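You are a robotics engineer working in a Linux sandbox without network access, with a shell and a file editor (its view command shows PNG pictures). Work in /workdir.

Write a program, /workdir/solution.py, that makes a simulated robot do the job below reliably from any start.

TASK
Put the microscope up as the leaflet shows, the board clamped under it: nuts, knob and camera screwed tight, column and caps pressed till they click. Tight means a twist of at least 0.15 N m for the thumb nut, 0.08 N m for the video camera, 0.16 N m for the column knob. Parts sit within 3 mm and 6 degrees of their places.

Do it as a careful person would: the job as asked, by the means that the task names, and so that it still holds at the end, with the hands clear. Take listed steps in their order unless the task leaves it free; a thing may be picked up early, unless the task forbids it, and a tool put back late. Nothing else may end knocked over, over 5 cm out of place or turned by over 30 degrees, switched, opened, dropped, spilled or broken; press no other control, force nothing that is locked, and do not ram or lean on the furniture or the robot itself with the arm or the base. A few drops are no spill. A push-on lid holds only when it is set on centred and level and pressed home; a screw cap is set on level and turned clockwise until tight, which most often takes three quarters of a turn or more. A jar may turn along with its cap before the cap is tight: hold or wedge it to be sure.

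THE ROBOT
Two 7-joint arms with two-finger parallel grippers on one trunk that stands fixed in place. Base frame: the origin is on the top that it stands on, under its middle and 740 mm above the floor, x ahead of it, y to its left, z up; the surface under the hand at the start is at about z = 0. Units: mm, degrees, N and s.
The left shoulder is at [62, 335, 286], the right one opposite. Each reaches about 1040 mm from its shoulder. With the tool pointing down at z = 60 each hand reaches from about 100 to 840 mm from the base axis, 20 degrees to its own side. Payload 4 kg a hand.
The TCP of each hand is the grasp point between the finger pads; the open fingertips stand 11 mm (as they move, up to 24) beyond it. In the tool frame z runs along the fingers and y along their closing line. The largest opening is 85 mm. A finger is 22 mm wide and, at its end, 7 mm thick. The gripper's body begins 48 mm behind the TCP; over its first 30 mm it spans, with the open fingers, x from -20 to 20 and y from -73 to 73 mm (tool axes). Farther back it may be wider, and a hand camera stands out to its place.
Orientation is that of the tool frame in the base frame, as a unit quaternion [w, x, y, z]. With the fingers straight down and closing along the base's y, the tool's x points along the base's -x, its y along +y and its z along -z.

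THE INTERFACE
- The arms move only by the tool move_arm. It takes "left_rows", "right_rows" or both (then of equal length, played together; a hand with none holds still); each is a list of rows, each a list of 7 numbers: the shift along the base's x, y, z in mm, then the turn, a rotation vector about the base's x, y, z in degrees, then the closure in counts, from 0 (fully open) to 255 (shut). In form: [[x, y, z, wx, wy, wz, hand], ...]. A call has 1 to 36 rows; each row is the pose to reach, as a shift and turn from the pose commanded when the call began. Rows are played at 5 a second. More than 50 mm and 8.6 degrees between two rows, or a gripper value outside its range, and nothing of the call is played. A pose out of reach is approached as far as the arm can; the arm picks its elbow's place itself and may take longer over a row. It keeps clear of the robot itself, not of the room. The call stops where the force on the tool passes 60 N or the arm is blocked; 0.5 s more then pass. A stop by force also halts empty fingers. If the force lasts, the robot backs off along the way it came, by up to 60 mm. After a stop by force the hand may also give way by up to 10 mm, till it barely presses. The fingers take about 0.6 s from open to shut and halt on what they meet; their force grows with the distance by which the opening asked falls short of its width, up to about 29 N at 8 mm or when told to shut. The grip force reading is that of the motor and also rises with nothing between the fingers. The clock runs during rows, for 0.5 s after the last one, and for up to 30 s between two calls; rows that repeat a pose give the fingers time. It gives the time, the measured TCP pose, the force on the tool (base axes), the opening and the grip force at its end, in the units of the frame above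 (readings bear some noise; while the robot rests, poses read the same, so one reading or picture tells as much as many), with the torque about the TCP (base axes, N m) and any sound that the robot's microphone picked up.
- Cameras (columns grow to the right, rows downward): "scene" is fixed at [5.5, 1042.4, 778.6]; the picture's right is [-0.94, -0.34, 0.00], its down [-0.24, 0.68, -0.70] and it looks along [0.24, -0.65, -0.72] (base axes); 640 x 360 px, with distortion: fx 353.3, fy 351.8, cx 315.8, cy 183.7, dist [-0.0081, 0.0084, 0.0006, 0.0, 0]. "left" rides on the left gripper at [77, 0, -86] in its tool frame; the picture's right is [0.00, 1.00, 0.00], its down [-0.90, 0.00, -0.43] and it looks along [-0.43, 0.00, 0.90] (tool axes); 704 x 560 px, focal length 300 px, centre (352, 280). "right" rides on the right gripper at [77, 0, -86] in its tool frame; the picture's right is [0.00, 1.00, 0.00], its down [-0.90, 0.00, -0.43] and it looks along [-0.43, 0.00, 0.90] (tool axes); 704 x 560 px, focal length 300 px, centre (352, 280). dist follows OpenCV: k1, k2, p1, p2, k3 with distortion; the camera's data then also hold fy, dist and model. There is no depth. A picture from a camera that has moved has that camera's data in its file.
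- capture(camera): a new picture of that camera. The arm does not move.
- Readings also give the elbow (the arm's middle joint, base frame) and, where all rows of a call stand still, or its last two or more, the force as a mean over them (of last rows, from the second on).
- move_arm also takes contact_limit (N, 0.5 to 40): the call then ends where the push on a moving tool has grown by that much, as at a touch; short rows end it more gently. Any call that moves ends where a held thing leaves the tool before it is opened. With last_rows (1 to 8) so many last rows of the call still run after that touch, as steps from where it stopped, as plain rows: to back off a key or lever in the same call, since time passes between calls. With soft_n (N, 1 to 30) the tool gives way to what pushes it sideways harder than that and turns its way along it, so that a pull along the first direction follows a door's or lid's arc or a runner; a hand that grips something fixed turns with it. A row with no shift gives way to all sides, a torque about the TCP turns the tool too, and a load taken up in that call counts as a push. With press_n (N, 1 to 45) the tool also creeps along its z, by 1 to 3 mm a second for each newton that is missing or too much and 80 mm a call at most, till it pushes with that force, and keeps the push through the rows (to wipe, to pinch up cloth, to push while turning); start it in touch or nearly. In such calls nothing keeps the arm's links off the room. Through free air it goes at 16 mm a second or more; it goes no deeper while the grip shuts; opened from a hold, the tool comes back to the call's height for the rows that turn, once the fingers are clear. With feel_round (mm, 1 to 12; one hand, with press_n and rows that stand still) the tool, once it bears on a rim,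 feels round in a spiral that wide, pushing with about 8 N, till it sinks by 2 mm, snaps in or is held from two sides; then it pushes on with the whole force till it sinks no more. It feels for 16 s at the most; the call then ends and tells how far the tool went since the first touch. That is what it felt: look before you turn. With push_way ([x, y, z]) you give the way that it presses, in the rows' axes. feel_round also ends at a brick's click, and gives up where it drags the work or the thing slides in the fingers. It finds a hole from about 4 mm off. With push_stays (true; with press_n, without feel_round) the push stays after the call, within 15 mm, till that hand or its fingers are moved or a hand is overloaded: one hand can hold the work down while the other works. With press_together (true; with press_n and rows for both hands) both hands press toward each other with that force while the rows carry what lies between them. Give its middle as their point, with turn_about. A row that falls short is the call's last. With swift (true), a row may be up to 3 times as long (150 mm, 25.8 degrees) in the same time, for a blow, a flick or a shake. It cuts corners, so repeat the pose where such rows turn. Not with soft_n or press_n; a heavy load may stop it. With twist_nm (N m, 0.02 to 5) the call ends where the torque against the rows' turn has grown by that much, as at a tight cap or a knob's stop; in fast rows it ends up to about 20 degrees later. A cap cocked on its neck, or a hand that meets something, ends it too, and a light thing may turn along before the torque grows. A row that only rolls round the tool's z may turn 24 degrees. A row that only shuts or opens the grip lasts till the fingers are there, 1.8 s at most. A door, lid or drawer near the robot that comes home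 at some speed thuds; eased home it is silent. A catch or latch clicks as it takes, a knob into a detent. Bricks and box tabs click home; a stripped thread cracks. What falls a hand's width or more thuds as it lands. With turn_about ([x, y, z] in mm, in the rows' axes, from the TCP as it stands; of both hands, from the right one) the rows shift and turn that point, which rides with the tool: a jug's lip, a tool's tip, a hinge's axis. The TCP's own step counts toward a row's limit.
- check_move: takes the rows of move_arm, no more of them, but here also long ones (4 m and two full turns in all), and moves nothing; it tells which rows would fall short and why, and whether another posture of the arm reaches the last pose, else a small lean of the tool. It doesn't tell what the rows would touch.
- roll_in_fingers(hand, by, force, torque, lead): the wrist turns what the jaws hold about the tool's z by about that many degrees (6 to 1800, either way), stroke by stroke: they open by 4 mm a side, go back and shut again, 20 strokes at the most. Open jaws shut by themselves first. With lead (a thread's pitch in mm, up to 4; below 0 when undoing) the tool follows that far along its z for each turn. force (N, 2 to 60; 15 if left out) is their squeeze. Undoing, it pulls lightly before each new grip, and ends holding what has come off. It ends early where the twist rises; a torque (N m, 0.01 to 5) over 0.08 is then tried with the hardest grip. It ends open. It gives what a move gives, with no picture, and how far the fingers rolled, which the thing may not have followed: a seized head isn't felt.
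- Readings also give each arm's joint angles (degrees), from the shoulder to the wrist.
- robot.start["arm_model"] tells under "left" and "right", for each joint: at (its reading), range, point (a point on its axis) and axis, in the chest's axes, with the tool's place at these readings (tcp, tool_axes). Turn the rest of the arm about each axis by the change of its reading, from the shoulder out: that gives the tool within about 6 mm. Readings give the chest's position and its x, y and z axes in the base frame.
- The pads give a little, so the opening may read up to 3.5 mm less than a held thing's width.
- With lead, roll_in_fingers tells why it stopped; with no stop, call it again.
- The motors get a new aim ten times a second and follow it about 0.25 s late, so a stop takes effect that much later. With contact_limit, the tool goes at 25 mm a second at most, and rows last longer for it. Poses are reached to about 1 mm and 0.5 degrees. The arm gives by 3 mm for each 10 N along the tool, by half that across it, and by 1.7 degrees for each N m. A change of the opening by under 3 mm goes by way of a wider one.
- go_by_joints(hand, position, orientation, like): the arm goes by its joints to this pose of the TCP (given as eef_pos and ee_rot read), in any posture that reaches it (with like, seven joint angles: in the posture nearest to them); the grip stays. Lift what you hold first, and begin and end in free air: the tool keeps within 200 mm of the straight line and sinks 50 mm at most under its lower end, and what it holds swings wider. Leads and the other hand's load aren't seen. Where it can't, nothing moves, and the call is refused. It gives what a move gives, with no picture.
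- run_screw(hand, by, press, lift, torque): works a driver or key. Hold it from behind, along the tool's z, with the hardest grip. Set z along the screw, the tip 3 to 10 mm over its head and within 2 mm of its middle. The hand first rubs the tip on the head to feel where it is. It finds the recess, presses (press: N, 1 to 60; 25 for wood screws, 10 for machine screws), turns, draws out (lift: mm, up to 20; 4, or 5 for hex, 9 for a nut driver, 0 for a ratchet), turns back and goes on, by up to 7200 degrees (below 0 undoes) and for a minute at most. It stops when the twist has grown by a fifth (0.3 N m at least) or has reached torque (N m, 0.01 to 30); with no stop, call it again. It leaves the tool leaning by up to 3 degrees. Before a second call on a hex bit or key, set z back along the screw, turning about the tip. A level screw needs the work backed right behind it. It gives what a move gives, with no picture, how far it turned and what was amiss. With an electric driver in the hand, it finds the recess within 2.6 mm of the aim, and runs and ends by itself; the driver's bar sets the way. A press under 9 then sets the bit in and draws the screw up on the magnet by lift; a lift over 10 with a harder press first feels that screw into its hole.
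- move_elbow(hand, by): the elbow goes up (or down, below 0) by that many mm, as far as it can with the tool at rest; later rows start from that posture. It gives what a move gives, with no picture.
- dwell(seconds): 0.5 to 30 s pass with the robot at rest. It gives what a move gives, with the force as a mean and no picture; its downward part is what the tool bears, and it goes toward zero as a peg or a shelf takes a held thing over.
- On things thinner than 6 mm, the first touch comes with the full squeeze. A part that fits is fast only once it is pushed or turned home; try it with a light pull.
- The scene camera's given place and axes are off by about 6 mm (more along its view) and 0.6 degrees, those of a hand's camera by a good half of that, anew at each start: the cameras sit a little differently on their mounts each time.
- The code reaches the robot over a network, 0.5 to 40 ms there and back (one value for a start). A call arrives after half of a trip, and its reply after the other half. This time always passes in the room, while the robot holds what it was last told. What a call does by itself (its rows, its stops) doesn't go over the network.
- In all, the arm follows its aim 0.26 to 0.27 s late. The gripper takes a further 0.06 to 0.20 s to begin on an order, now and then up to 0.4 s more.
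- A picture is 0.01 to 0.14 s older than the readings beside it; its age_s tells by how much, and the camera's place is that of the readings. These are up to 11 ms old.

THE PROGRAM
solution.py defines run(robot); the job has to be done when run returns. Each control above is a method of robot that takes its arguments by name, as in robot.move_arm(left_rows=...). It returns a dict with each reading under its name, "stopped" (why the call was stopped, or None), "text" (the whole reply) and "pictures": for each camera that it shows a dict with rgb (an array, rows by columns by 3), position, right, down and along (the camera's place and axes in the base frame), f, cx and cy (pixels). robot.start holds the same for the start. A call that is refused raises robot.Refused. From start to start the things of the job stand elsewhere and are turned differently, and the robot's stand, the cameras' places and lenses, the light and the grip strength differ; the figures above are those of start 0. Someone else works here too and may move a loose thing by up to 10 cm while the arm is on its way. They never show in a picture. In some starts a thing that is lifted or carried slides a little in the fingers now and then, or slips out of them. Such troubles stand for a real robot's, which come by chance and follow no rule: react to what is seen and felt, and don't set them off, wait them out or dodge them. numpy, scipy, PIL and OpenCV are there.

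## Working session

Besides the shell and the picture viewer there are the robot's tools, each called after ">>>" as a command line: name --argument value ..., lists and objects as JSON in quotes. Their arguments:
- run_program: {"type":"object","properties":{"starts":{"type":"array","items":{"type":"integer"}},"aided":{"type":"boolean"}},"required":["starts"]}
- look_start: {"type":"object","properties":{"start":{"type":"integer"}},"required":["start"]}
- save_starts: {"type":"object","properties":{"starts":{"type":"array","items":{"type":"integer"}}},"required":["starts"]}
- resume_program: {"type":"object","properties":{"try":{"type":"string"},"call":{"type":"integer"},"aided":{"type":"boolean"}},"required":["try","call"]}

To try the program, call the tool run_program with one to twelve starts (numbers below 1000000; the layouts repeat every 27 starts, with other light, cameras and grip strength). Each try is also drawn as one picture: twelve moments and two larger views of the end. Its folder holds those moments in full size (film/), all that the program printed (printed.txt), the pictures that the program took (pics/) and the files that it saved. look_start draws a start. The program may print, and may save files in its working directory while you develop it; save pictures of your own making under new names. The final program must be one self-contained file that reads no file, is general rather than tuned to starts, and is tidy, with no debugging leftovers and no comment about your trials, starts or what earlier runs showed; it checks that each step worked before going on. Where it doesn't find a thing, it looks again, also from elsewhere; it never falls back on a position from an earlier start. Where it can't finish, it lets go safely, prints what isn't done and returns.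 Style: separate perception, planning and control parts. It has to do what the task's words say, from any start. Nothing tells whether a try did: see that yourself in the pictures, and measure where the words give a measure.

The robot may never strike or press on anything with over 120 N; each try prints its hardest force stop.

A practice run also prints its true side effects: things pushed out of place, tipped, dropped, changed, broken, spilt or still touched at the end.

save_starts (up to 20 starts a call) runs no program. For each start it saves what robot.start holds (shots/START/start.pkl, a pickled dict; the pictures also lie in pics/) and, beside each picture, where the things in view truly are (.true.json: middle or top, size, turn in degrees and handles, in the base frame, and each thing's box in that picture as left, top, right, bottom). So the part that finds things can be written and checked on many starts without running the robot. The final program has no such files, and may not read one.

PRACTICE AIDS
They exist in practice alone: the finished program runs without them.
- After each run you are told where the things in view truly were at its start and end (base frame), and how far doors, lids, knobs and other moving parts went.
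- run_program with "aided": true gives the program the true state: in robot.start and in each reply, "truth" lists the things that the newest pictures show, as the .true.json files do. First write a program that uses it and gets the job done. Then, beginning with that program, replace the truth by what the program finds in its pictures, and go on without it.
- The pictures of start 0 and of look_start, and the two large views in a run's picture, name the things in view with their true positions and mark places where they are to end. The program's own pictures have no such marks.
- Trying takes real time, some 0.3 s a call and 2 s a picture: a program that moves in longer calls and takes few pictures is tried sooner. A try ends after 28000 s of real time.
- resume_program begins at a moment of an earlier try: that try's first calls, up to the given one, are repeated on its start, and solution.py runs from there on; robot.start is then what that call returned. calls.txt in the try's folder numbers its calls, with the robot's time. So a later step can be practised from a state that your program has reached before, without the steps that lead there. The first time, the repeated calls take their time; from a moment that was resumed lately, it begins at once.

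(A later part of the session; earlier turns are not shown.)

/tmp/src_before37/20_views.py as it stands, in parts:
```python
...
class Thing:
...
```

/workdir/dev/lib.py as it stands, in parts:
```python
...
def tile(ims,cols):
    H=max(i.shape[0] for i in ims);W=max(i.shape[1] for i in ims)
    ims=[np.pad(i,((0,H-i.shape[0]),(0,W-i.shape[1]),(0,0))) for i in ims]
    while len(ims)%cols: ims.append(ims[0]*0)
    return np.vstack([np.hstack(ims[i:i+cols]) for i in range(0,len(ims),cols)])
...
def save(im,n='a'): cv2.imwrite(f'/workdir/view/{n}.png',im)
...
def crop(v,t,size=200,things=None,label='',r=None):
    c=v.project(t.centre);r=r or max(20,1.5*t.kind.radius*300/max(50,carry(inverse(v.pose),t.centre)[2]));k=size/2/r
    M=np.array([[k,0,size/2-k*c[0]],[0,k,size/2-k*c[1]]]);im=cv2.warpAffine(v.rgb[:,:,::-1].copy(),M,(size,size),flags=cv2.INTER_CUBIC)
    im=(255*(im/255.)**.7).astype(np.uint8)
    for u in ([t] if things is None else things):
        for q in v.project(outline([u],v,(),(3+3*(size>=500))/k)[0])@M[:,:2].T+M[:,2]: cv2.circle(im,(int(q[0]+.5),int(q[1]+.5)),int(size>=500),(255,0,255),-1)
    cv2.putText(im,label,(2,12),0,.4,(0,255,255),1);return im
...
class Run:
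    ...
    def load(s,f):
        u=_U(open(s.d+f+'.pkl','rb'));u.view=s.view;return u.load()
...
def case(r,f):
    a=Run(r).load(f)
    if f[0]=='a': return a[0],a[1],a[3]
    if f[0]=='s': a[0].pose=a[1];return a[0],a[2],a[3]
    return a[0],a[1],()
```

```bash
cd /workdir; ./tr 037; ./sm 037_start423 "== right dimmer" | head -60
```

```text
start320: 2 right side lamp: the fingers didn't get hold of the part|right side lamp: the part doesn't go into its place|
start322: right dimmer cap: the dimmer cap slipped out of the fingers|column: the column slipped out of the fingers|
start405: right board clamp: the board clamp slipped out of the fingers|left board clamp: no hand can bring the part to its place|lower spacer: the column spacer slipped out of the fingers|left side lamp: the part can't be put in its place as it is held|left side lamp: the fingers didn't get hold of the part|left side lamp: the part is neither to be seen nor to be felt where it was|Giving up: the side lamp isn't to be found.|
start411: 
start413: right board clamp: the fingers didn't get hold of the part|right board clamp: the part lies differently than it was seen|left board clamp: the part can't be put in its place as it is held|
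start416: right thumb nut: the fingers didn't get hold of the part|right thumb nut: the part lies differently than it was seen|ring light: the part doesn't sit in its place|3 right side lamp: the fingers didn't get hold of the part|right side lamp: the right arm has no clear way|
start418: right board clamp: the fingers didn't get hold of the part|left board clamp: the part lies differently than it was seen|left side lamp: the part doesn't go into its place|
start423: 2 right dimmer cap: the fingers didn't get hold of the part|6 left dimmer cap: the fingers didn't get hold of the part|left dimmer cap: the right arm has no clear way|
start425: column knob: the part is neither to be seen nor to be felt where it was|
start429: lens arm: the fingers didn't get hold of the part|lens arm: the part lies differently than it was seen|3 right side lamp: the fingers didn't get hold of the part|left side lamp: the fingers didn't get hold of the part|
== right dimmer cap call 494 t 890 cpu 65
 PLAN right dimmer cap right cost 2.8 w 22 z [12 0 -99] tip [-2.8 0 4.9] from [154.1 339.4 7.8] 0s
 again v48 dimmer cap True marks 0.89 0.89 delta [1.1 0.2 0 0 0 -0]
right dimmer cap: the fingers didn't get hold of the part
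== right dimmer cap call 512 t 914 cpu 65
 PLAN right dimmer cap right cost 3.0 w 22 z [12 0 -99] tip [-2.8 0 4.9] from [154 338.3 7.8] 0s
 again v49 dimmer cap True marks 0.90 0.89 delta [0.4 -0.3 0 0 0 -0]
right dimmer cap: the fingers didn't get hold of the part
== right dimmer cap call 530 t 934 cpu 66
 PLAN right dimmer cap left cost 4.1 w 22 z [12 0 -99] tip [1.2 0 4.9] from [312.7 474.9 7.8] 1s
 REFUSED go_by_joints [77.5 55.2 0 40 -6.7 83.1 -104.6] it found no way there; nothing moved
 REFUSED go_by_joints [77.6 55.4 0 39.7 -6.7 83.1 -104.7] it found no way there; nothing moved
 REFUSED go_by_joints [77.5 55.4 0 39.6 -6.7 83.1 -104.7] it found no way there; nothing moved
 REFUSED go_by_joints [77.5 55.5 0 39.4 -6.7 83.1 -104.6] it found no way there; nothing moved
 REFUSED go_by_joints [77.4 55.9 0 38.7 -7 83.7 -104.2] it found no way there; nothing moved
 REFUSED go_by_joints [77.4 56.1 0 38.3 -6.9 84 -104.3] it found no way there; nothing moved
 again v50 dimmer cap True marks 0.90 0.90 delta [-0.8 0.3 0 0 0 0]
 held v51 dimmer cap True marks 0.74 0.75 0.74 0.75 delta [0.3 -0.3 0 -1.6 -1.5 0]
 measure v51 foot True marks 0.64 0.11 delta [-0.3 -1.7 0 0 0 0.5]
 lowered dimmer cap to 0.3 side [-0.8 0.8]
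 measure v52 foot True marks 0.68 0.10 delta [-0.1 0.2 0 0 0 0]
right dimmer cap: done
== left dimmer cap call 582 t 1021 cpu 69
 PLAN left dimmer cap right cost 3.3 w 22 z [12 0 -99] tip [-2.8 0 4.8] from [153.7 337.9 7.8] 0s
 again v53 dimmer cap True marks 0.89 0.90 delta [-0.7 0.5 0 0 0 -0]
left dimmer cap: the fingers didn't get hold of the part
== left dimmer cap call 600 t 1066 cpu 70
 PLAN left dimmer cap right cost 3.0 w 22 z [12 0 -99] tip [-2.8 0 4.8] from [154.3 338.5 7.7] 0s
 again v54 dimmer cap True marks 0.90 0.89 delta [0.6 -0.3 0 0 0 -0]
left dimmer cap: the fingers didn't get hold of the part
== left dimmer cap call 618 t 1084 cpu 70
 PLAN left dimmer cap right cost 4.8 w 22 z [12 0 -99] tip [-2.8 0 4.8] from [153.8 338 7.7] 0s
 again v55 dimmer cap True marks 0.90 0.89 delta [-0.3 0.3 0 0 0 0]
left dimmer cap: the fingers didn't get hold of the part
== left dimmer cap call 636 t 1104 cpu 71
 PLAN left dimmer cap right cost 5.0 w 22 z [26 0 -97] tip [2.6 0 6.4] from [154.1 338.2 7.7] 1s
 again v56 dimmer cap True marks 0.90 0.89 delta [0.8 -0.2 0 0 0 0]
left dimmer cap: the fingers didn't get hold of the part
== left dimmer cap call 654 t 1128 cpu 71
 PLAN left dimmer cap right cost 5.3 w 22 z [12 0 -99] tip [-2.8 0 4.8] from [153.8 337.5 7.7] 1s
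 again v57 dimmer cap True marks 0.89 0.90 delta [-0.7 0.2 0 0 0 -0]
left dimmer cap: the fingers didn't get hold of the part
== left dimmer cap call 672 t 1151 cpu 72
 PLAN left dimmer cap right cost 5.5 w 22 z [12 0 -99] tip [-2.8 0 4.8] from [154.1 338.1 7.7] 1s
 again v58 dimmer cap True marks 0.89 0.90 delta [-0.1 -0.1 0 0 0 -0]
left dimmer cap: the fingers didn't get hold of the part
== left dimmer cap call 690 t 1172 cpu 73
 PLAN left dimmer cap right cost 5.8 w 22 z [42 0 -91] tip [4.2 0 8.2] from [154.1 338.2 7.7] 1s
 REFUSED go_by_joints [77.2 55.4 0 39.8 -7.2 83.1 -104.6] it found no way there; nothing moved
 REFUSED go_by_joints [77.1 55.8 0 39 -7.6 84.1 -104] it found no way there; nothing moved
 REFUSED go_by_joints [76.9 55.3 0 39.9 -8.1 83.4 -103.5] it found no way there; nothing moved
left dimmer cap: the right arm has no clear way
== left dimmer cap call 697 t 1186 cpu 75
END t 1186 cpu 75 mb 287
```

```bash
cd /workdir && ./lg 037_start423 495 512 200; ./lg 037_start423 655 672 200;  ./lg 037_start423 690 700 200
```

```text
 #495 892 r 1x[0 0 0 0 0 0 0] -> [294.4 277.6 126.9] F [-0.1 -0.6 0.4] Tz -0.01 op 85.2 g0 q3 -6 
 #496 896 r J -> [166.3 339.7 98.5] F [-0.3 -0.7 -1] Tz 0.01 op 85.2 g0 q3 2 
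 again v48 dimmer cap True marks 0.89 0.89 delta [1.1 0.2 0 0 0 -0]
 #498 898 r 1x[0 0 0 0 0 0 142] -> [166.8 339.8 98.8] F [-0.3 0 -0.1] Tz 0.05 op 37.8 g0 q3 2 
 #499 898 r 1x[0.5 -1.1 -8.3 0 0 0 142] -> [167.8 338.3 89.7] F [0.1 0.3 0.8] Tz -0.01 op 37.8 g0 q3 2 
 #500 902 r 15x[-7.6 0.2 -56.8 0 0 0 142] conta=3.5 -> [161.3 339.4 38.2] F [0.4 -0.7 -0.1] Tz 0.01 op 37.8 g0 q3 2 
 #501 903 r 1x[-0.7 -0.6 -3.5 0 0 0 142] -> [161.4 339.6 38.9] F [-0.1 0.7 -0.2] Tz -0.02 op 37.8 g0 q3 2 
 #502 904 r 1x[-0.8 -0.7 -3.9 0 0 0 142] -> [161.4 339.5 38.8] F [-0.4 0.7 -0.2] Tz -0.01 op 37.8 g0 q3 2 
 #503 904 r 1x[-0.8 -0.7 -3.8 0 0 0 142] -> [161.4 339.5 38.7] F [-0.3 -0.5 0.5] Tz -0.01 op 37.8 g0 q3 2 
 #504 905 r 1x[-0.8 -0.7 -3.8 0 0 0 142] -> [161.4 339.5 38.8] F [-0.6 0.7 0.5] Tz 0.02 op 37.8 g0 q3 2 
 #505 906 r 1x[-0.8 -0.7 -3.8 0 0 0 142] -> [161.4 339.5 38.8] F [-0.1 0.3 0.4] Tz -0.02 op 37.8 g0 q3 2 
 #506 906 r 1x[-0.8 -0.7 -3.8 0 0 0 142] -> [161.4 339.5 38.8] F [-0.5 -0.6 -0.5] Tz 0.01 op 37.8 g0 q3 2 
 #507 907 r 1x[-0.8 -0.7 -3.8 0 0 0 142] -> [161.4 339.5 38.8] F [0.7 -0.4 -0.2] Tz -0.04 op 37.8 g0 q3 2 
 #508 908 r 1x[-0.8 -0.7 -3.8 0 0 0 142] -> [161.4 339.5 38.8] F [0.1 0.8 -0.8] Tz 0.01 op 37.8 g0 q3 2 
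 #509 909 r 9x[-1.7 -1 -9.9 0 0 0 142] conta=3.5 -> [161.4 339.5 38.8] F [0.1 0.2 -0.5] Tz 0.02 op 37.8 g0 q3 2 
 #510 910 r 9x[-1.7 -1 -9.9 0 0 0 142] conta=3.5 -> [161.4 339.5 38.8] F [0.7 0.4 0.5] Tz -0.04 op 37.8 g0 q3 2 
 #511 911 r 1x[0 0 0 0 0 0 142] -> [161.4 339.5 38.8] F [0.5 0.6 -0.2] Tz -0.01 op 37.8 g0 q3 2 
 #512 914 r 9x[8.5 0.3 69.5 0 0 0 142] -> [171.1 340.2 108.4] F [-0.1 0.7 0.1] Tz 0.01 op 37.8 g0 q3 2 
right dimmer cap: the fingers didn't get hold of the part
== right dimmer cap call 512 t 914 cpu 65
 PLAN right dimmer cap right cost 3.0 w 22 z [12 0 -99] tip [-2.8 0 4.9] from [154 338.3 7.8] 0s
 #655 1130 r 1x[0 0 0 0 0 0 0] -> [168.1 315.8 108.2] F [0.3 0.2 -0.1] Tz 0.00 op 84.9 g0 q3 0 
 #656 1133 r J -> [166.5 338.5 98.5] F [-0.2 0 -1.1] Tz 0.02 op 84.9 g0 q3 0 
 again v57 dimmer cap True marks 0.89 0.90 delta [-0.7 0.2 0 0 0 -0]
 #658 1135 r 1x[0 0 0 0 0 0 142] -> [166.5 338.5 98.2] F [-0.2 0.2 -0.6] Tz -0.01 op 37.4 g0 q3 0 
 #659 1136 r 1x[0.9 0.1 -7.8 0 -0.1 0 142] -> [167.5 338.1 90.5] F [0.9 0.1 0.3] Tz 0.00 op 37.4 g0 q3 0 
 #660 1139 r 15x[-7.2 0.2 -57.6 0 -0.2 0 142] conta=3.5 -> [161.5 337.6 39.2] F [0.4 0.3 -0.9] Tz 0.00 op 37.3 g0 q3 0 
 #661 1140 r 1x[-0.8 0.5 -4.1 0.1 0.2 0 142] -> [161.6 337.8 39.5] F [0.4 0.4 -0.1] Tz -0.01 op 37.3 g0 q3 0 
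 #662 1140 r 1x[-0.8 0.3 -4.3 0 0.2 0 142] -> [161.5 337.7 39.4] F [0.7 -0.1 0.3] Tz -0.03 op 37.3 g0 q3 0 
 #663 1141 r 1x[-0.8 0.4 -4.3 0 0.2 0 142] -> [161.6 337.7 39.4] F [0.2 0.3 0] Tz 0.03 op 37.3 g0 q3 0 
 #664 1142 r 1x[-0.8 0.4 -4.3 0 0.2 0 142] -> [161.5 337.7 39.4] F [-0.6 -0.6 0.4] Tz 0.03 op 37.3 g0 q3 0 
 #665 1143 r 1x[-0.8 0.4 -4.3 0 0.2 0 142] -> [161.5 337.7 39.4] F [0.5 -0.1 -0.2] Tz 0.02 op 37.3 g0 q3 0 
 #666 1144 r 1x[-0.8 0.4 -4.3 0 0.2 0 142] -> [161.7 338 35] F [0.1 0.5 0.9] Tz 0.04 op 37.3 g0 q3 0 
 #667 1144 r 1x[-0.9 0.2 -1.4 0 0.2 0 142] -> [161 338 35.1] F [0.3 -0.1 0] Tz 0.00 op 37.7 g0 q3 0 
 #668 1145 r 1x[-0.4 0.2 -1.5 0.1 -0.1 -0.1 142] -> [161 337.9 34.9] F [0.1 0.2 -0.9] Tz 0.00 op 37.7 g0 q3 0 
 #669 1146 r 6x[-1.2 0.4 -6 0.1 -0.2 -0.1 142] conta=3.5 -> [161 338 35] F [-0.4 0 0.1] Tz 0.01 op 37.7 g0 q3 0 
 #670 1148 r 6x[-1.2 0.3 -6.1 0.1 -0.2 -0.1 142] conta=3.5 -> [160.9 337.8 33.8] F [-0.2 0.1 0.4] Tz 0.01 op 37.7 g0 q3 0 
 #671 1148 r 1x[0 0 0 0 0 0 142] -> [160.9 337.8 33.9] F [-0.2 -0.1 0] Tz 0.02 op 37.7 g0 q3 0 
 #672 1151 r 9x[8.8 0.4 69.4 0 0 0 142] -> [169.9 337.6 103.8] F [-0.9 0.9 -0.1] Tz 0.00 op 37.7 g0 q3 0 
left dimmer cap: the fingers didn't get hold of the part
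== left dimmer cap call 672 t 1151 cpu 72
 PLAN left dimmer cap right cost 5.5 w 22 z [12 0 -99] tip [-2.8 0 4.8] from [154.1 338.1 7.7] 1s
 #690 1172 r 9x[8 -3.9 69.4 0 0 0 142] -> [170.3 330.7 116.1] F [-0.2 0.3 0.2] Tz 0.01 op 37.4 g0 q3 28 
left dimmer cap: the fingers didn't get hold of the part
== left dimmer cap call 690 t 1172 cpu 73
 PLAN left dimmer cap right cost 5.8 w 22 z [42 0 -91] tip [4.2 0 8.2] from [154.1 338.2 7.7] 1s
 #691 1174 r 1x[0 0 0 0 0 0 0] -> [169.9 331.1 115.6] F [-0.3 -0.2 -0.1] Tz -0.01 op 85.2 g0 q3 28 
 REFUSED go_by_joints [77.2 55.4 0 39.8 -7.2 83.1 -104.6] it found no way there; nothing moved
 #692 1177 r 22x[-0.7 0.1 74.4 0 0 -0.1 0] -> [164.7 327.6 145.8] F [0.7 0.1 0.1] Tz 0.01 op 85.2 g0 q3 28 
 #693 1178 r 2x[5.1 3.4 -29.4 0.7 -0.3 -0.4 0] -> [169.5 329.9 116] F [0.8 -0.3 0] Tz -0.01 op 85.2 g0 q3 27 
 REFUSED go_by_joints [77.1 55.8 0 39 -7.6 84.1 -104] it found no way there; nothing moved
 #694 1181 r 21x[-1.5 0.2 74 -0.1 0 0.1 0] -> [163.3 330.2 139.7] F [0.7 -0.1 0.6] Tz 0.01 op 85.2 g0 q3 27 
 #695 1182 r 2x[6.2 -0.3 -23.7 1.1 -0.2 -0.4 0] -> [169.2 328.8 117.4] F [0.3 -0.6 -0.4] Tz -0.02 op 85.2 g0 q3 27 
 REFUSED go_by_joints [76.9 55.3 0 39.9 -8.1 83.4 -103.5] it found no way there; nothing moved
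 #696 1185 r 21x[-1.2 0.8 72.6 0.1 0 0 0] -> [164.1 327.5 151.7] F [-0.6 -0.1 0.4] Tz 0.01 op 85.2 g0 q3 27 
 #697 1186 r 2x[4.4 1.1 -29.7 1 -0.3 -0.4 0] -> [167.4 329.3 120.1] F [-0.2 0.4 0] Tz 0.00 op 85.2 g0 q3 28 
left dimmer cap: the right arm has no clear way
== left dimmer cap call 697 t 1186 cpu 75
END t 1186 cpu 75 mb 287
```

```bash
cd /workdir && for s in 320 405 413 416 418 429; do echo "=== $s"; grep -B7 "didn't get hold" runs/037_start$s/log.txt | grep -E "conta|255\]|hold" | sed 's/  */ /g; s/\[ /[/g; s/ \]/]/g; s/\. / /g; s/\.\]/]/g; s/-0 /0 /g' | cut -c1-170; done
```

```text
=== 320
 #1032 1899 l 15x[2.4 18.8 -55.4 0.1 0 0.2 153] conta=3.5 -> [321.9 445.6 124.4] F [0.2 0.3 1.1] Tz 0.01 op 33.8 g0 q3 2 TOUCH 
right side lamp: the fingers didn't get hold of the part
 #1040 1922 l 15x[-5.6 15.4 -55.2 0 0 0.1 153] conta=3.5 -> [319.3 447.7 115.3] F [0 0.6 -0.3] Tz 0.02 op 33.5 g0 q3 1 TOUCH 
right side lamp: the fingers didn't get hold of the part
=== 405
 #1266 2514 l 3x[-0.5 -0.6 -3 0.1 0.3 0.2 183] conta=3.5 -> [278 396.7 60.4] F [0.4 0 0.5] Tz -0.05 op 24.1 g0 q3 -2 
left side lamp: the fingers didn't get hold of the part
=== 413
 #156 304 l 15x[-0.1 0.3 -57.4 0.2 0.2 0.2 159] conta=3.5 -> [469.8 368.6 33] F [0.2 -0.9 -0.2] Tz 0.03 op 31.9 g0 q3 -2 
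 #158 306 l 4x[-0.4 0.1 -4.3 0.2 -0.2 0.1 159] conta=3.5 -> [471.1 368.5 29.4] F [-0.9 0 0.2] Tz 0.00 op 31.9 g0 q3 -2 
right board clamp: the fingers didn't get hold of the part
=== 416
 #174 337 l 15x[0.4 -0.3 -59 0.1 0 0 134] conta=3.5 -> [375.5 55.4 30.4] F [0.7 -0.8 -0.3] Tz 0.01 op 40.1 g0 q3 -2 
 #177 340 l 4x[0.2 -0.5 -3.9 0.1 0 0 134] conta=3.5 -> [374.6 54.1 26.5] F [0.7 -0.2 0.1] Tz 0.01 op 40.1 g0 q3 -2 
right thumb nut: the fingers didn't get hold of the part
 #1073 2002 l 15x[-18.9 -2.4 -54.6 -0.2 0.2 0.3 153] conta=3.5 -> [285.2 -19.8 118.8] F [0.8 0 -0.1] Tz 0.04 op 33.5 g0 q3 1 TOUCH 
right side lamp: the fingers didn't get hold of the part
 #1081 2015 l 15x[-19.1 -1.2 -54.8 0.2 -0.1 -0.1 153] conta=3.5 -> [285.2 -19.6 118.4] F [-0.2 0.9 0.6] Tz 0.03 op 33.9 g0 q3 0 TOUCH 
right side lamp: the fingers didn't get hold of the part
 #1089 2030 l 15x[-17.9 -0.7 -55.1 -0.1 0.3 0 153] conta=3.5 -> [286.9 -20.1 118.9] F [-0.4 0.3 0.9] Tz 0.04 op 34.4 g0 q3 1 TOUCH 
right side lamp: the fingers didn't get hold of the part
=== 418
 #122 268 r 15x[-0.1 -0.5 -57.2 0.1 0.2 0 159] conta=3.5 -> [363.3 185.2 34.2] F [0.4 0.1 0.3] Tz -0.01 op 32.1 g0 q3 0 
 #124 270 r 4x[0.2 0.4 -4.2 0 -0.3 0 159] conta=3.5 -> [364.6 185.3 29.5] F [-0.3 0.6 0.1] Tz 0.00 op 32.1 g0 q3 -1 
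right board clamp: the fingers didn't get hold of the part
=== 429
 #626 1094 l 15x[-0.4 -0.5 -58.4 0 0 -0.3 153] conta=3.5 -> [271 19.4 37.1] F [-0.1 0 1.1] Tz -0.02 op 34.5 g0 q3 0 TOUCH 
lens arm: the fingers didn't get hold of the part
 #1006 1856 l 15x[-0.9 -21.1 -53.3 0 0.1 -0.2 171] conta=3.5 -> [543.4 144 36.6] F [-0.3 0.7 0.6] Tz 0.01 op 28.4 g0 q3 -5 TOUCH 
right side lamp: the fingers didn't get hold of the part
 #1014 1897 l 15x[0.9 -21.7 -54.1 -0.2 -0.1 0.3 171] conta=3.5 -> [543.3 145.3 36] F [0.2 -0.2 -0.6] Tz -0.03 op 28.4 g0 q3 -4 TOUCH 
right side lamp: the fingers didn't get hold of the part
 #1024 1946 l 15x[-10.3 7.3 -56.4 0.1 0.1 0.1 153] conta=3.5 -> [512.1 131.6 38] F [-0.2 1.2 3.7] Tz -0.02 op 34.5 g0 q3 1 
 #1027 1949 l 4x[-1.2 0.4 -4.4 0.3 0.1 0.1 153] conta=3.5 -> [511.8 131.5 37.3] F [0.6 -0.6 1.5] Tz 0.05 op 34.5 g0 q3 1 TOUCH 
right side lamp: the fingers didn't get hold of the part
 #1284 2484 l 15x[-9.7 1.7 -57.3 0 -0.1 -0.1 171] conta=3.5 -> [280.4 503.3 84.1] F [0.1 0.5 0.3] Tz 0.00 op 27.9 g0 q3 0 TOUCH 
left side lamp: the fingers didn't get hold of the part
```

```bash
cd /workdir && ./sm 037_start416 "== right side lamp" | head -70; ./lg 037_start416 1130 1160 170
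```

```text
== right side lamp call 1007 t 1839 cpu 85
 PLAN right side lamp VIA [301.8 127.2 6.1] left cost 23.2 w 12 z [0 -99 -12] tip [0 -4.1 27.4] from [192.7 -224.3 7.5] 52s
 again v85 side lamp True marks 0.67 0.05 0.64 delta [-0.2 -0.3 -0.3 -0.2 -0.2 -0]
 held v86 side lamp True marks 0.53 0.53 0.52 0.51 delta [0 0.1 0.2 0.6 -0.4 0.1]
 lowered side lamp to -0.2 side [0.4 0.2]
== right side lamp call 1034 t 1910 cpu 138
 PLAN right side lamp VIA [269.7 4.5 13.8] left cost 18.4 w 12 z [0 -42 -91] tip [0 8.6 27.9] from [340 140 7.8] 15s
 again v87 side lamp True marks 0.61 0.07 0.63 delta [0.5 -0.1 1.3 -0.3 0.9 -0.1]
 held v88 side lamp True marks 0.43 0.45 0.46 0.48 delta [0.1 0.1 0.1 0.2 -0.3 -0.1]
 measure v88 foot True marks 0.61 0.52 delta [-2.4 0.4 0 0 0 0.3]
 lowered side lamp to 1.3 side [0 -1.1]
== right side lamp call 1064 t 1978 cpu 154
 PLAN right side lamp left cost 6.6 w 18 z [-11 28 -95] tip [-24.8 4.2 47.5] from [269.7 -2.1 53.1] 2s
 sits v89 side lamp True marks 0.51 0.54 0.54 0.31 0.31 delta [0.6 0.2 0 1.7 -4.7 -2]
 again v89 side lamp True marks delta [0.6 0.2 0 1.7 -4.7 -2]
right side lamp: the fingers didn't get hold of the part
== right side lamp call 1075 t 2005 cpu 156
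 PLAN right side lamp left cost 9.7 w 18 z [-11 28 -95] tip [-24.8 4.2 47.5] from [270.3 -4.7 52.2] 4s
 sits v90 side lamp True marks 0.49 0.49 0.49 0.51 0.51 delta [0 0 0 0.3 0.2 -0.3]
 again v90 side lamp True marks delta [0 0 0 0.3 0.2 -0.3]
right side lamp: the fingers didn't get hold of the part
== right side lamp call 1083 t 2018 cpu 160
 PLAN right side lamp left cost 12.2 w 18 z [-11 28 -95] tip [-24.8 4.2 47.5] from [270.5 -4.6 52.3] 5s
 sits v91 side lamp True marks 0.46 0.48 0.48 0.50 0.50 delta [0.1 0 0 0.2 -0.4 -0.7]
 again v91 side lamp True marks delta [0.1 0 0 0.2 -0.4 -0.7]
right side lamp: the fingers didn't get hold of the part
== right side lamp call 1091 t 2033 cpu 166
 PLAN right side lamp VIA [439.7 120 5] right cost 15.1 w 12 z [-57 0 -82] tip [-1.7 0 28.3] from [270.5 -4.8 52.2] 27s
 sits v92 side lamp True marks 0.50 0.50 0.50 0.48 0.48 delta [0.1 -0.2 0 -1.7 -0.6 1.3]
 again v92 side lamp True marks delta [0.1 -0.2 0 -1.7 -0.6 1.3]
 held v93 side lamp False marks 0.23 0.24 0.24 0.24 delta [0 0 0 0 0 0]
 held v94 side lamp False marks 0.24 0.17 0.31 0.15 delta [0 0 0 0 0 0]
 lowered side lamp to 0.7 side [0.1 0.6]
== right side lamp call 1128 t 2129 cpu 193
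 PLAN right side lamp right cost 7.3 w 12 z [-91 0 -42] tip [-5.1 0 29] from [400 120 11.9] 1s
 again v95 side lamp True marks 0.58 0.12 0.56 delta [-0.5 1.2 1.6 -0.7 -0.2 0.4]
right side lamp: the right arm has no clear way
 held v96 side lamp False marks 0.27 0.14 0.23 0.30 delta [0 0 0 0 0 0]
 held v97 side lamp True marks 0.41 0.41 0.40 0.40 delta [0.6 -0.3 0.1 -0.7 0.1 -0.4]
 lowered side lamp to 0.5 side [-0.1 -0.3]
== right side lamp call 1158 t 2171 cpu 198
END t 2171 cpu 198 mb 284
 #1130 2135 r J -> [406 120.6 105.7] F [0.1 -0.3 -0.5] Tz -0.03 op 85.2 g0 q3 1 
 again v95 side lamp True marks 0.58 0.12 0.56 delta [-0.5 1.2 1.6 -0.7 -0.2 0.4]
 #1132 2137 r 1x[0 0 0 0 0 0 171] -> [406.5 120.7 105.8] F [-0.9 0.9 -0.8] Tz -0.01 op 28.6 g0 q3 1 
 #1133 2138 r 1x[-1 1.8 -7.9 -0.7 -0.1 -0.4 171] -> [405.8 122.7 98.2] F [-0.5 -0.4 0.6] Tz 0.03 op 28.6 g0 q3 1 
 #1134 2141 r 15x[2.3 -0.8 -58.2 -0.2 -0.1 -0.4 171] conta=3.5 -> [406.8 121.4 40.1] F [0.3 0.8 -0.4] Tz -0.05 op 28.6 g0 q3 1 
 #1135 2142 r 1x[0.8 0.3 -0.1 -0.1 -0.1 0 171] -> [409.1 121.7 40.5] F [1 0.3 -0.6] Tz 0.05 op 28.6 g0 q3 1 
 #1136 2143 r 1x[-0.7 0.1 -0.3 0.2 0.1 0.1 171] -> [407.6 122.1 39.1] F [0.8 1.1 0.1] Tz 0.00 op 28.6 g0 q3 1 
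 #1137 2144 r 1x[0.3 -0.2 0.6 0.2 0.1 0.1 171] -> [407.6 122.1 40.4] F [0 0.1 0] Tz -0.01 op 28.6 g0 q3 1 
 #1138 2145 r 4x[0.7 -0.3 -4.4 0.3 0.1 0.1 171] conta=3.5 -> [408.4 122.2 36.3] F [-0.5 -0.3 0.4] Tz 0.05 op 28.6 g0 q3 1 
 #1139 2146 r 1x[0 0 0 0 0 0 255] -> [408.4 122.1 36.2] F [-0.2 -0.2 0.1] Tz 0.02 op 11.9 g45 q3 1 
 #1140 2149 r 12x[0 0 45 0 0 0 255] conta=9.0 -> [409.2 121.4 81.3] F [0.2 -0.7 -0.1] Tz 0.01 op 11.9 g45 q3 1 
right side lamp: the right arm has no clear way
 #1141 2152 r J -> [409.5 120.2 81.9] F [-1.4 -0.1 -0.2] Tz 0.02 op 11.9 g45 q3 1 
 held v96 side lamp False marks 0.27 0.14 0.23 0.30 delta [0 0 0 0 0 0]
 #1143 2155 r 10x[0 0 40 0 0 0 255] conta=3.5 -> [408.8 121.1 121.7] F [-0.4 -0.5 -0.4] Tz -0.02 op 11.9 g45 q3 0 
 held v97 side lamp True marks 0.41 0.41 0.40 0.40 delta [0.6 -0.3 0.1 -0.7 0.1 -0.4]
 #1145 2156 r 4x[1.2 -1.2 -63.1 -0.1 0.2 0.8 255] -> [410.7 120.4 58.3] F [0 0 0] Tz 0.02 op 11.9 g44 q3 -1 
 #1146 2158 r 4x[-0.7 -0.5 -14.7 0 -0.3 -0.2 255] conta=3.5 -> [409.5 118.8 43.4] F [0.1 1 0] Tz -0.02 op 11.9 g45 q3 0 
 #1147 2158 r 1x[0.3 0.7 0.1 0 0.1 0.2 255] -> [410.2 119 43.6] F [0.3 -0.2 -0.2] Tz 0.02 op 11.9 g45 q3 -1 
 #1148 2159 r 1x[-0.1 0.6 0 0 -0.1 -0.1 255] -> [410.4 119.1 44.1] F [-0.6 -0.4 0.3] Tz -0.03 op 11.9 g45 q3 -1 
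 #1149 2160 r 1x[-0.2 0.5 -0.3 0 0 -0.1 255] -> [410.3 120.5 43.8] F [0.6 0.1 -0.1] Tz -0.02 op 11.9 g45 q3 -1 
 #1150 2161 r 1x[-0.2 -0.4 -0.1 0 0 -0.1 255] -> [410.4 120.4 43.8] F [0.3 -0.7 -0.9] Tz 0.01 op 11.9 g45 q3 -1 
 #1151 2161 r 1x[-0.2 -0.3 -0.1 0 0 -0.1 255] -> [409.4 120.6 43.7] F [0 0.7 -0.3] Tz 0.02 op 11.9 g45 q3 -1 
 #1152 2162 r 1x[0.4 -0.5 -0.1 0 0 -0.1 255] -> [411 119.9 43.5] F [-0.4 -0.9 -0.2] Tz 0.00 op 11.9 g45 q3 -1 
 #1153 2163 r 1x[-0.6 0 0 0 0 0.3 255] -> [409.1 119.8 43] F [-0.6 -0.4 -0.6] Tz 0.02 op 11.9 g44 q3 0 
 #1154 2164 r 1x[0.6 0.1 0.4 0 0.3 -0.1 255] -> [410.3 120.3 43.9] F [0.1 -0.9 0.1] Tz 0.02 op 11.9 g45 q3 -1 
 #1155 2166 r 10x[0 0 -11.3 0 0 0 255] conta=3.5 -> [409.9 119.6 36.1] F [-1 -0.4 1.2] Tz -0.01 op 11.9 g45 q3 -1 TOUCH 
 lowered side lamp to 0.5 side [-0.1 -0.3]
 #1156 2168 r 6x[0 0 0 0 0 0 255] press=1.0 -> [410 119.7 36] F [0.5 0.1 2.2] Tz 0.00 op 11.9 g45 q3 -1 
 #1157 2169 r 1x[0 0 0 0 0 0 171] -> [409.9 119.9 34.9] F [-1.2 -0.9 0.4] Tz 0.00 op 27.3 g0 q3 -1 
 #1158 2171 r 9x[-2.8 0.1 69.9 0 0 0 171] -> [408.5 119 105.2] F [-0.3 0.6 -0.7] Tz 0.01 op 27.3 g0 q3 -2 
== right side lamp call 1158 t 2171 cpu 198
END t 2171 cpu 198 mb 284
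```

```bash
cd /workdir && ./sm 037_start405 "== left side lamp" | head -70
```

```text
== left side lamp call 1195 t 2288 cpu 162
 PLAN left side lamp VIA [291.7 404.8 13.8] left cost 15.9 w 12 z [0 -91 -42] tip [0 -3 29] from [553.1 31.5 10.7] 2s
 again v121 side lamp True marks 0.55 0.04 0.55 delta [-1.1 -0.1 4.4 0.5 1.8 -1]
 held v122 side lamp True marks 0.25 0.38 0.38 0.38 delta [0.1 5.4 -1.8 9.6 0 0.4]
 held v123 side lamp True marks 0.27 0.36 0.35 0.35 delta [0.1 7 -2.6 12.2 -0.2 -0.1]
 measure v123 foot True marks 0.54 0.13 0.04 delta [-2.8 0.7 0 0 0 -0.1]
left side lamp: the part can't be put in its place as it is held
== left side lamp call 1221 t 2342 cpu 166
 fallen v127 x4 0.23 [302 -208 91] [0 10 0]; 0.19 [285 402 42] [9 0 4]; 42s
 fallen v131 x4 2s
 fallen v135 x4 0.34 [302 395 28] [-10 0 -0]; 0.23 [302 403 26] [0 10 0]; 11s
 SEEK side lamp [283.9 401.6 72] v135 (array([302.1, 395.3, 27.8]), array([-1., 0., -0]))
 PLAN left side lamp VIA [139.7 60 12.5] left cost 34.7 w 18 z [98 14 11] tip [-17.6 0.1 64.6] from [302.1 395.3 27.8] 18s
 again v136 side lamp True marks 0.43 0.08 delta [0.2 3.1 -0.1 2.8 -0.2 -0.2]
left side lamp: the fingers didn't get hold of the part
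== left side lamp call 1269 t 2519 cpu 242
 PLAN left side lamp VIA [139.7 60 12.5] left cost 34.2 w 18 z [98 14 11] tip [-17.6 0.1 64.6] from [302.4 394 27.8] 17s
 again v137 side lamp False marks 0.12 0.08 delta [0 0 0 0 0 0]
left side lamp: the part is neither to be seen nor to be felt where it was
== left side lamp call 1283 t 2564 cpu 259
 fallen v141 x4 0.45 [468 -35 118] [-10 0 -2]; 0.35 [302 394 37] [-10 0 -2]; 43s
 fallen v145 x4 0.30 [302 392 30] [-10 0 -3]; 0.29 [302 393 37] [-10 0 -2]; 14s
 fallen v149 x4 0.40 [-45 -132 204] [0 -10 1]; 0.32 [302 394 32] [-9 3 -2]; 38s
 fallen v153 x4 1s
 fallen v157 x4 0s
 fallen v161 x4 0.33 [299 390 41] [-10 0 -2]; 0.31 [297 391 36] [-10 -1 -0]; 42s
 fallen v165 x4 0.42 [559 362 78] [-9 -4 1]; 0.33 [302 395 37] [-10 0 -2]; 47s
 fallen v167 x2 0.38 [300 393 37] [-10 0 -2]; 0.21 [299 393 30] [-10 1 -1]; 4s
 fallen v171 x4 0.25 [319 417 18] [0 10 0]; 0.23 [302 416 18] [0 10 0]; 2s
 fallen v174 x3 0.35 [527 -398 41] [9 0 4]; 0.32 [472 27 118] [-10 0 -2]; 18s
 fallen v178 x4 5s
 fallen v182 x4 0.38 [218 -474 8] [0 -10 0]; 0.32 [212 -497 14] [-10 0 -2]; 7s
 fallen v186 x4 0.34 [543 -556 43] [-9 -3 -1]; 0.29 [544 -556 50] [-10 0 -2]; 22s
 fallen v190 x4 0.36 [293 -650 14] [-10 0 -2]; 0.32 [293 -600 14] [-10 0 -2]; 6s
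 fallen v191 x1 0.29 [511 518 18] [-10 0 -2]; 0.25 [561 527 8] [0 10 0]; 1s
 fallen v195 x4 0.19 [554 524 -0] [-10 2 -1]; 3s
 fallen v196 x1 0.24 [454 151 11] [0 10 0]; 0.21 [444 160 16] [9 0 4]; 2s
 fallen v200 x4 10s
 fallen v204 x4 0.31 [-139 -829 14] [-10 0 -2]; 0.26 [342 -186 8] [0 10 0]; 7s
 fallen v208 x4 0.39 [596 -1088 8] [-1 10 0]; 0.42 [603 -1079 15] [-9 -3 -2]; 4s
 fallen v210 x2 0s
 fallen v212 x2 0s
 fallen v216 x4 0.48 [-140 -977 14] [-10 0 -2]; 0.45 [-128 -975 14] [-10 0 -2]; 6s
 fallen v217 x1 0.34 [547 -655 16] [0 10 0]; 0.33 [545 -652 12] [-2 10 0]; 1s
 fallen v221 x4 4s
 fallen v225 x4 0s
 fallen v229 x4 6s
 fallen v233 x4 0.20 [558 361 79] [-10 -2 1]; 15s
 fallen v237 x4 3s
 SEEK side lamp [302.4 394 27.8] v237 None
Giving up: the side lamp isn't to be found.
Not done: left side lamp, screen.
END t 3494 cpu 583 mb 500
```

```bash
cd /workdir && ./lg 037_start405 1196 1222 170
```

```text
 #1196 2291 l 1x[0 0 0 0 0 0 171] -> [303.3 169.6 102.6] F [0.5 0.4 0.9] Tz -0.01 op 28.2 g0 q3 -2 
 #1197 2292 l J -> [302.8 168.9 190.1] F [0 0.7 0.5] Tz 0.00 op 28.2 g0 q3 -1 
 #1198 2296 l J -> [533.9 -23 189.7] F [-1.4 -0.1 0.3] Tz 0.00 op 28.2 g0 q3 -1 
 #1199 2298 l J -> [536.5 -23.3 130.1] F [0.2 0.4 0.2] Tz 0.01 op 28.2 g0 q3 -1 
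 #1200 2299 l J -> [572.7 13.4 94.6] F [0.3 -0.9 0] Tz -0.01 op 28.2 g0 q3 0 
 again v121 side lamp True marks 0.55 0.04 0.55 delta [-1.1 -0.1 4.4 0.5 1.8 -1]
 #1202 2300 l 1x[0 0 0 0 0 0 171] -> [572.7 13.3 94.8] F [0.2 -0.1 -0.5] Tz -0.01 op 28.2 g0 q3 0 
 #1203 2301 l 1x[3.3 0 -7.7 -0.1 1.3 1.8 171] -> [575.3 13.7 87] F [-1.5 0 -0.4] Tz 0.00 op 28.2 g0 q3 -1 
 #1204 2304 l 15x[-11 17.7 -53.8 0.3 0 0.1 171] conta=3.5 -> [565.4 31.5 33.8] F [0.7 0.3 0.5] Tz 0.01 op 28.2 g0 q3 -1 
 #1205 2305 l 1x[-0.7 -0.1 -0.4 0.1 -0.1 0 171] -> [564 31 32.9] F [0.3 0.2 0.9] Tz 0.01 op 28.2 g0 q3 -1 
 #1206 2306 l 4x[-0.5 1.6 -3.4 -0.1 0.1 -0.1 171] conta=3.5 -> [563.4 32.3 29.2] F [0.8 0.2 0.6] Tz -0.02 op 28.2 g0 q3 -1 
 #1207 2308 l 1x[0 0 0 0 0 0 255] -> [563.3 32.2 29.2] F [-0.2 0 0.2] Tz -0.01 op 12.1 g29 q3 -1 
 #1208 2311 l 12x[0 0 45 0 0 0 255] conta=9.0 -> [563.3 32.5 75.4] F [-0.7 -0.7 -0.1] Tz -0.02 op 12.1 g30 q3 -1 
 #1209 2312 l J -> [527.4 -4.2 111] F [0.5 0.4 -0.5] Tz -0.01 op 12.1 g30 q3 -1 
 #1210 2313 l J -> [526.1 -5.7 189.8] F [0.5 -0.4 0.9] Tz -0.02 op 12.1 g30 q3 -1 
 #1211 2316 l J -> [389.4 83.1 425.4] F [-0.3 -0.7 -0.1] Tz 0.03 op 12.1 g29 q3 -2 
 #1212 2318 l J -> [190.9 221.3 475.8] F [-0.7 0.4 0.3] Tz -0.01 op 12.1 g30 q3 0 
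 #1213 2323 l J -> [147.7 476.2 476] F [0.5 -1.3 0.3] Tz 0.01 op 12.1 g30 q3 -1 
 #1214 2329 l J -> [293.4 422.1 189.9] F [0 -0.8 0.6] Tz -0.01 op 12.1 g30 q3 -2 
 #1215 2330 l J -> [292.2 423.9 111.6] F [0.3 -0.2 0.6] Tz -0.01 op 12.1 g30 q3 -3 
 held v122 side lamp True marks 0.25 0.38 0.38 0.38 delta [0.1 5.4 -1.8 9.6 0 0.4]
 #1217 2333 l 10x[0 0 40 0 0 0 255] conta=3.5 -> [290.8 422.6 152.4] F [0.3 -0.2 -0.3] Tz 0.01 op 12.1 g30 q3 -14 
 held v123 side lamp True marks 0.27 0.36 0.35 0.35 delta [0.1 7 -2.6 12.2 -0.2 -0.1]
 measure v123 foot True marks 0.54 0.13 0.04 delta [-2.8 0.7 0 0 0 -0.1]
left side lamp: the part can't be put in its place as it is held
 #1219 2338 l 25x[0 0 -100 0 0 0 255] conta=3.5 -> [291.9 422.2 75.7] F [0.1 -0.4 0.8] Tz 0.01 op 12.1 g30 q3 -19 TOUCH 
 #1220 2340 l 1x[0 0 0 0 0 0 171] -> [291.9 422.2 75.6] F [0.3 -0.2 0.2] Tz 0.00 op 28.0 g0 q3 -19 
 #1221 2342 l 9x[-3.1 63.4 29.5 0 0 0 171] -> [287.8 486.7 104.6] F [0.8 0.3 0.3] Tz 0.00 op 28.0 g0 q3 -18 
== left side lamp call 1221 t 2342 cpu 166
 #1222 2346 l J -> [255.1 343.8 305.2] F [0 0.4 0.5] Tz -0.01 op 28.0 g0 q3 1 
```

```bash
cd /workdir && cat > /tmp/a.py <<'EOF'
exec(open('/workdir/dev/lib.py').read())
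ims=[]
for r,fs in (('037_start405',['again121','held122','held123']),('037_start416',['again89','held93','held96'])):
  for f in fs:
    t,v,sc=case(r,f);a=Run(r).load(f);old=Thing(t.kind,t.pose)
    (find_again if f[0]=='a' else find_held)(*a)
    ims+=[crop(v,a[0],300,[a[0]],f,r=None)]
save(tile(ims,3))
EOF
python /tmp/a.py
```

```text
(no output)
```

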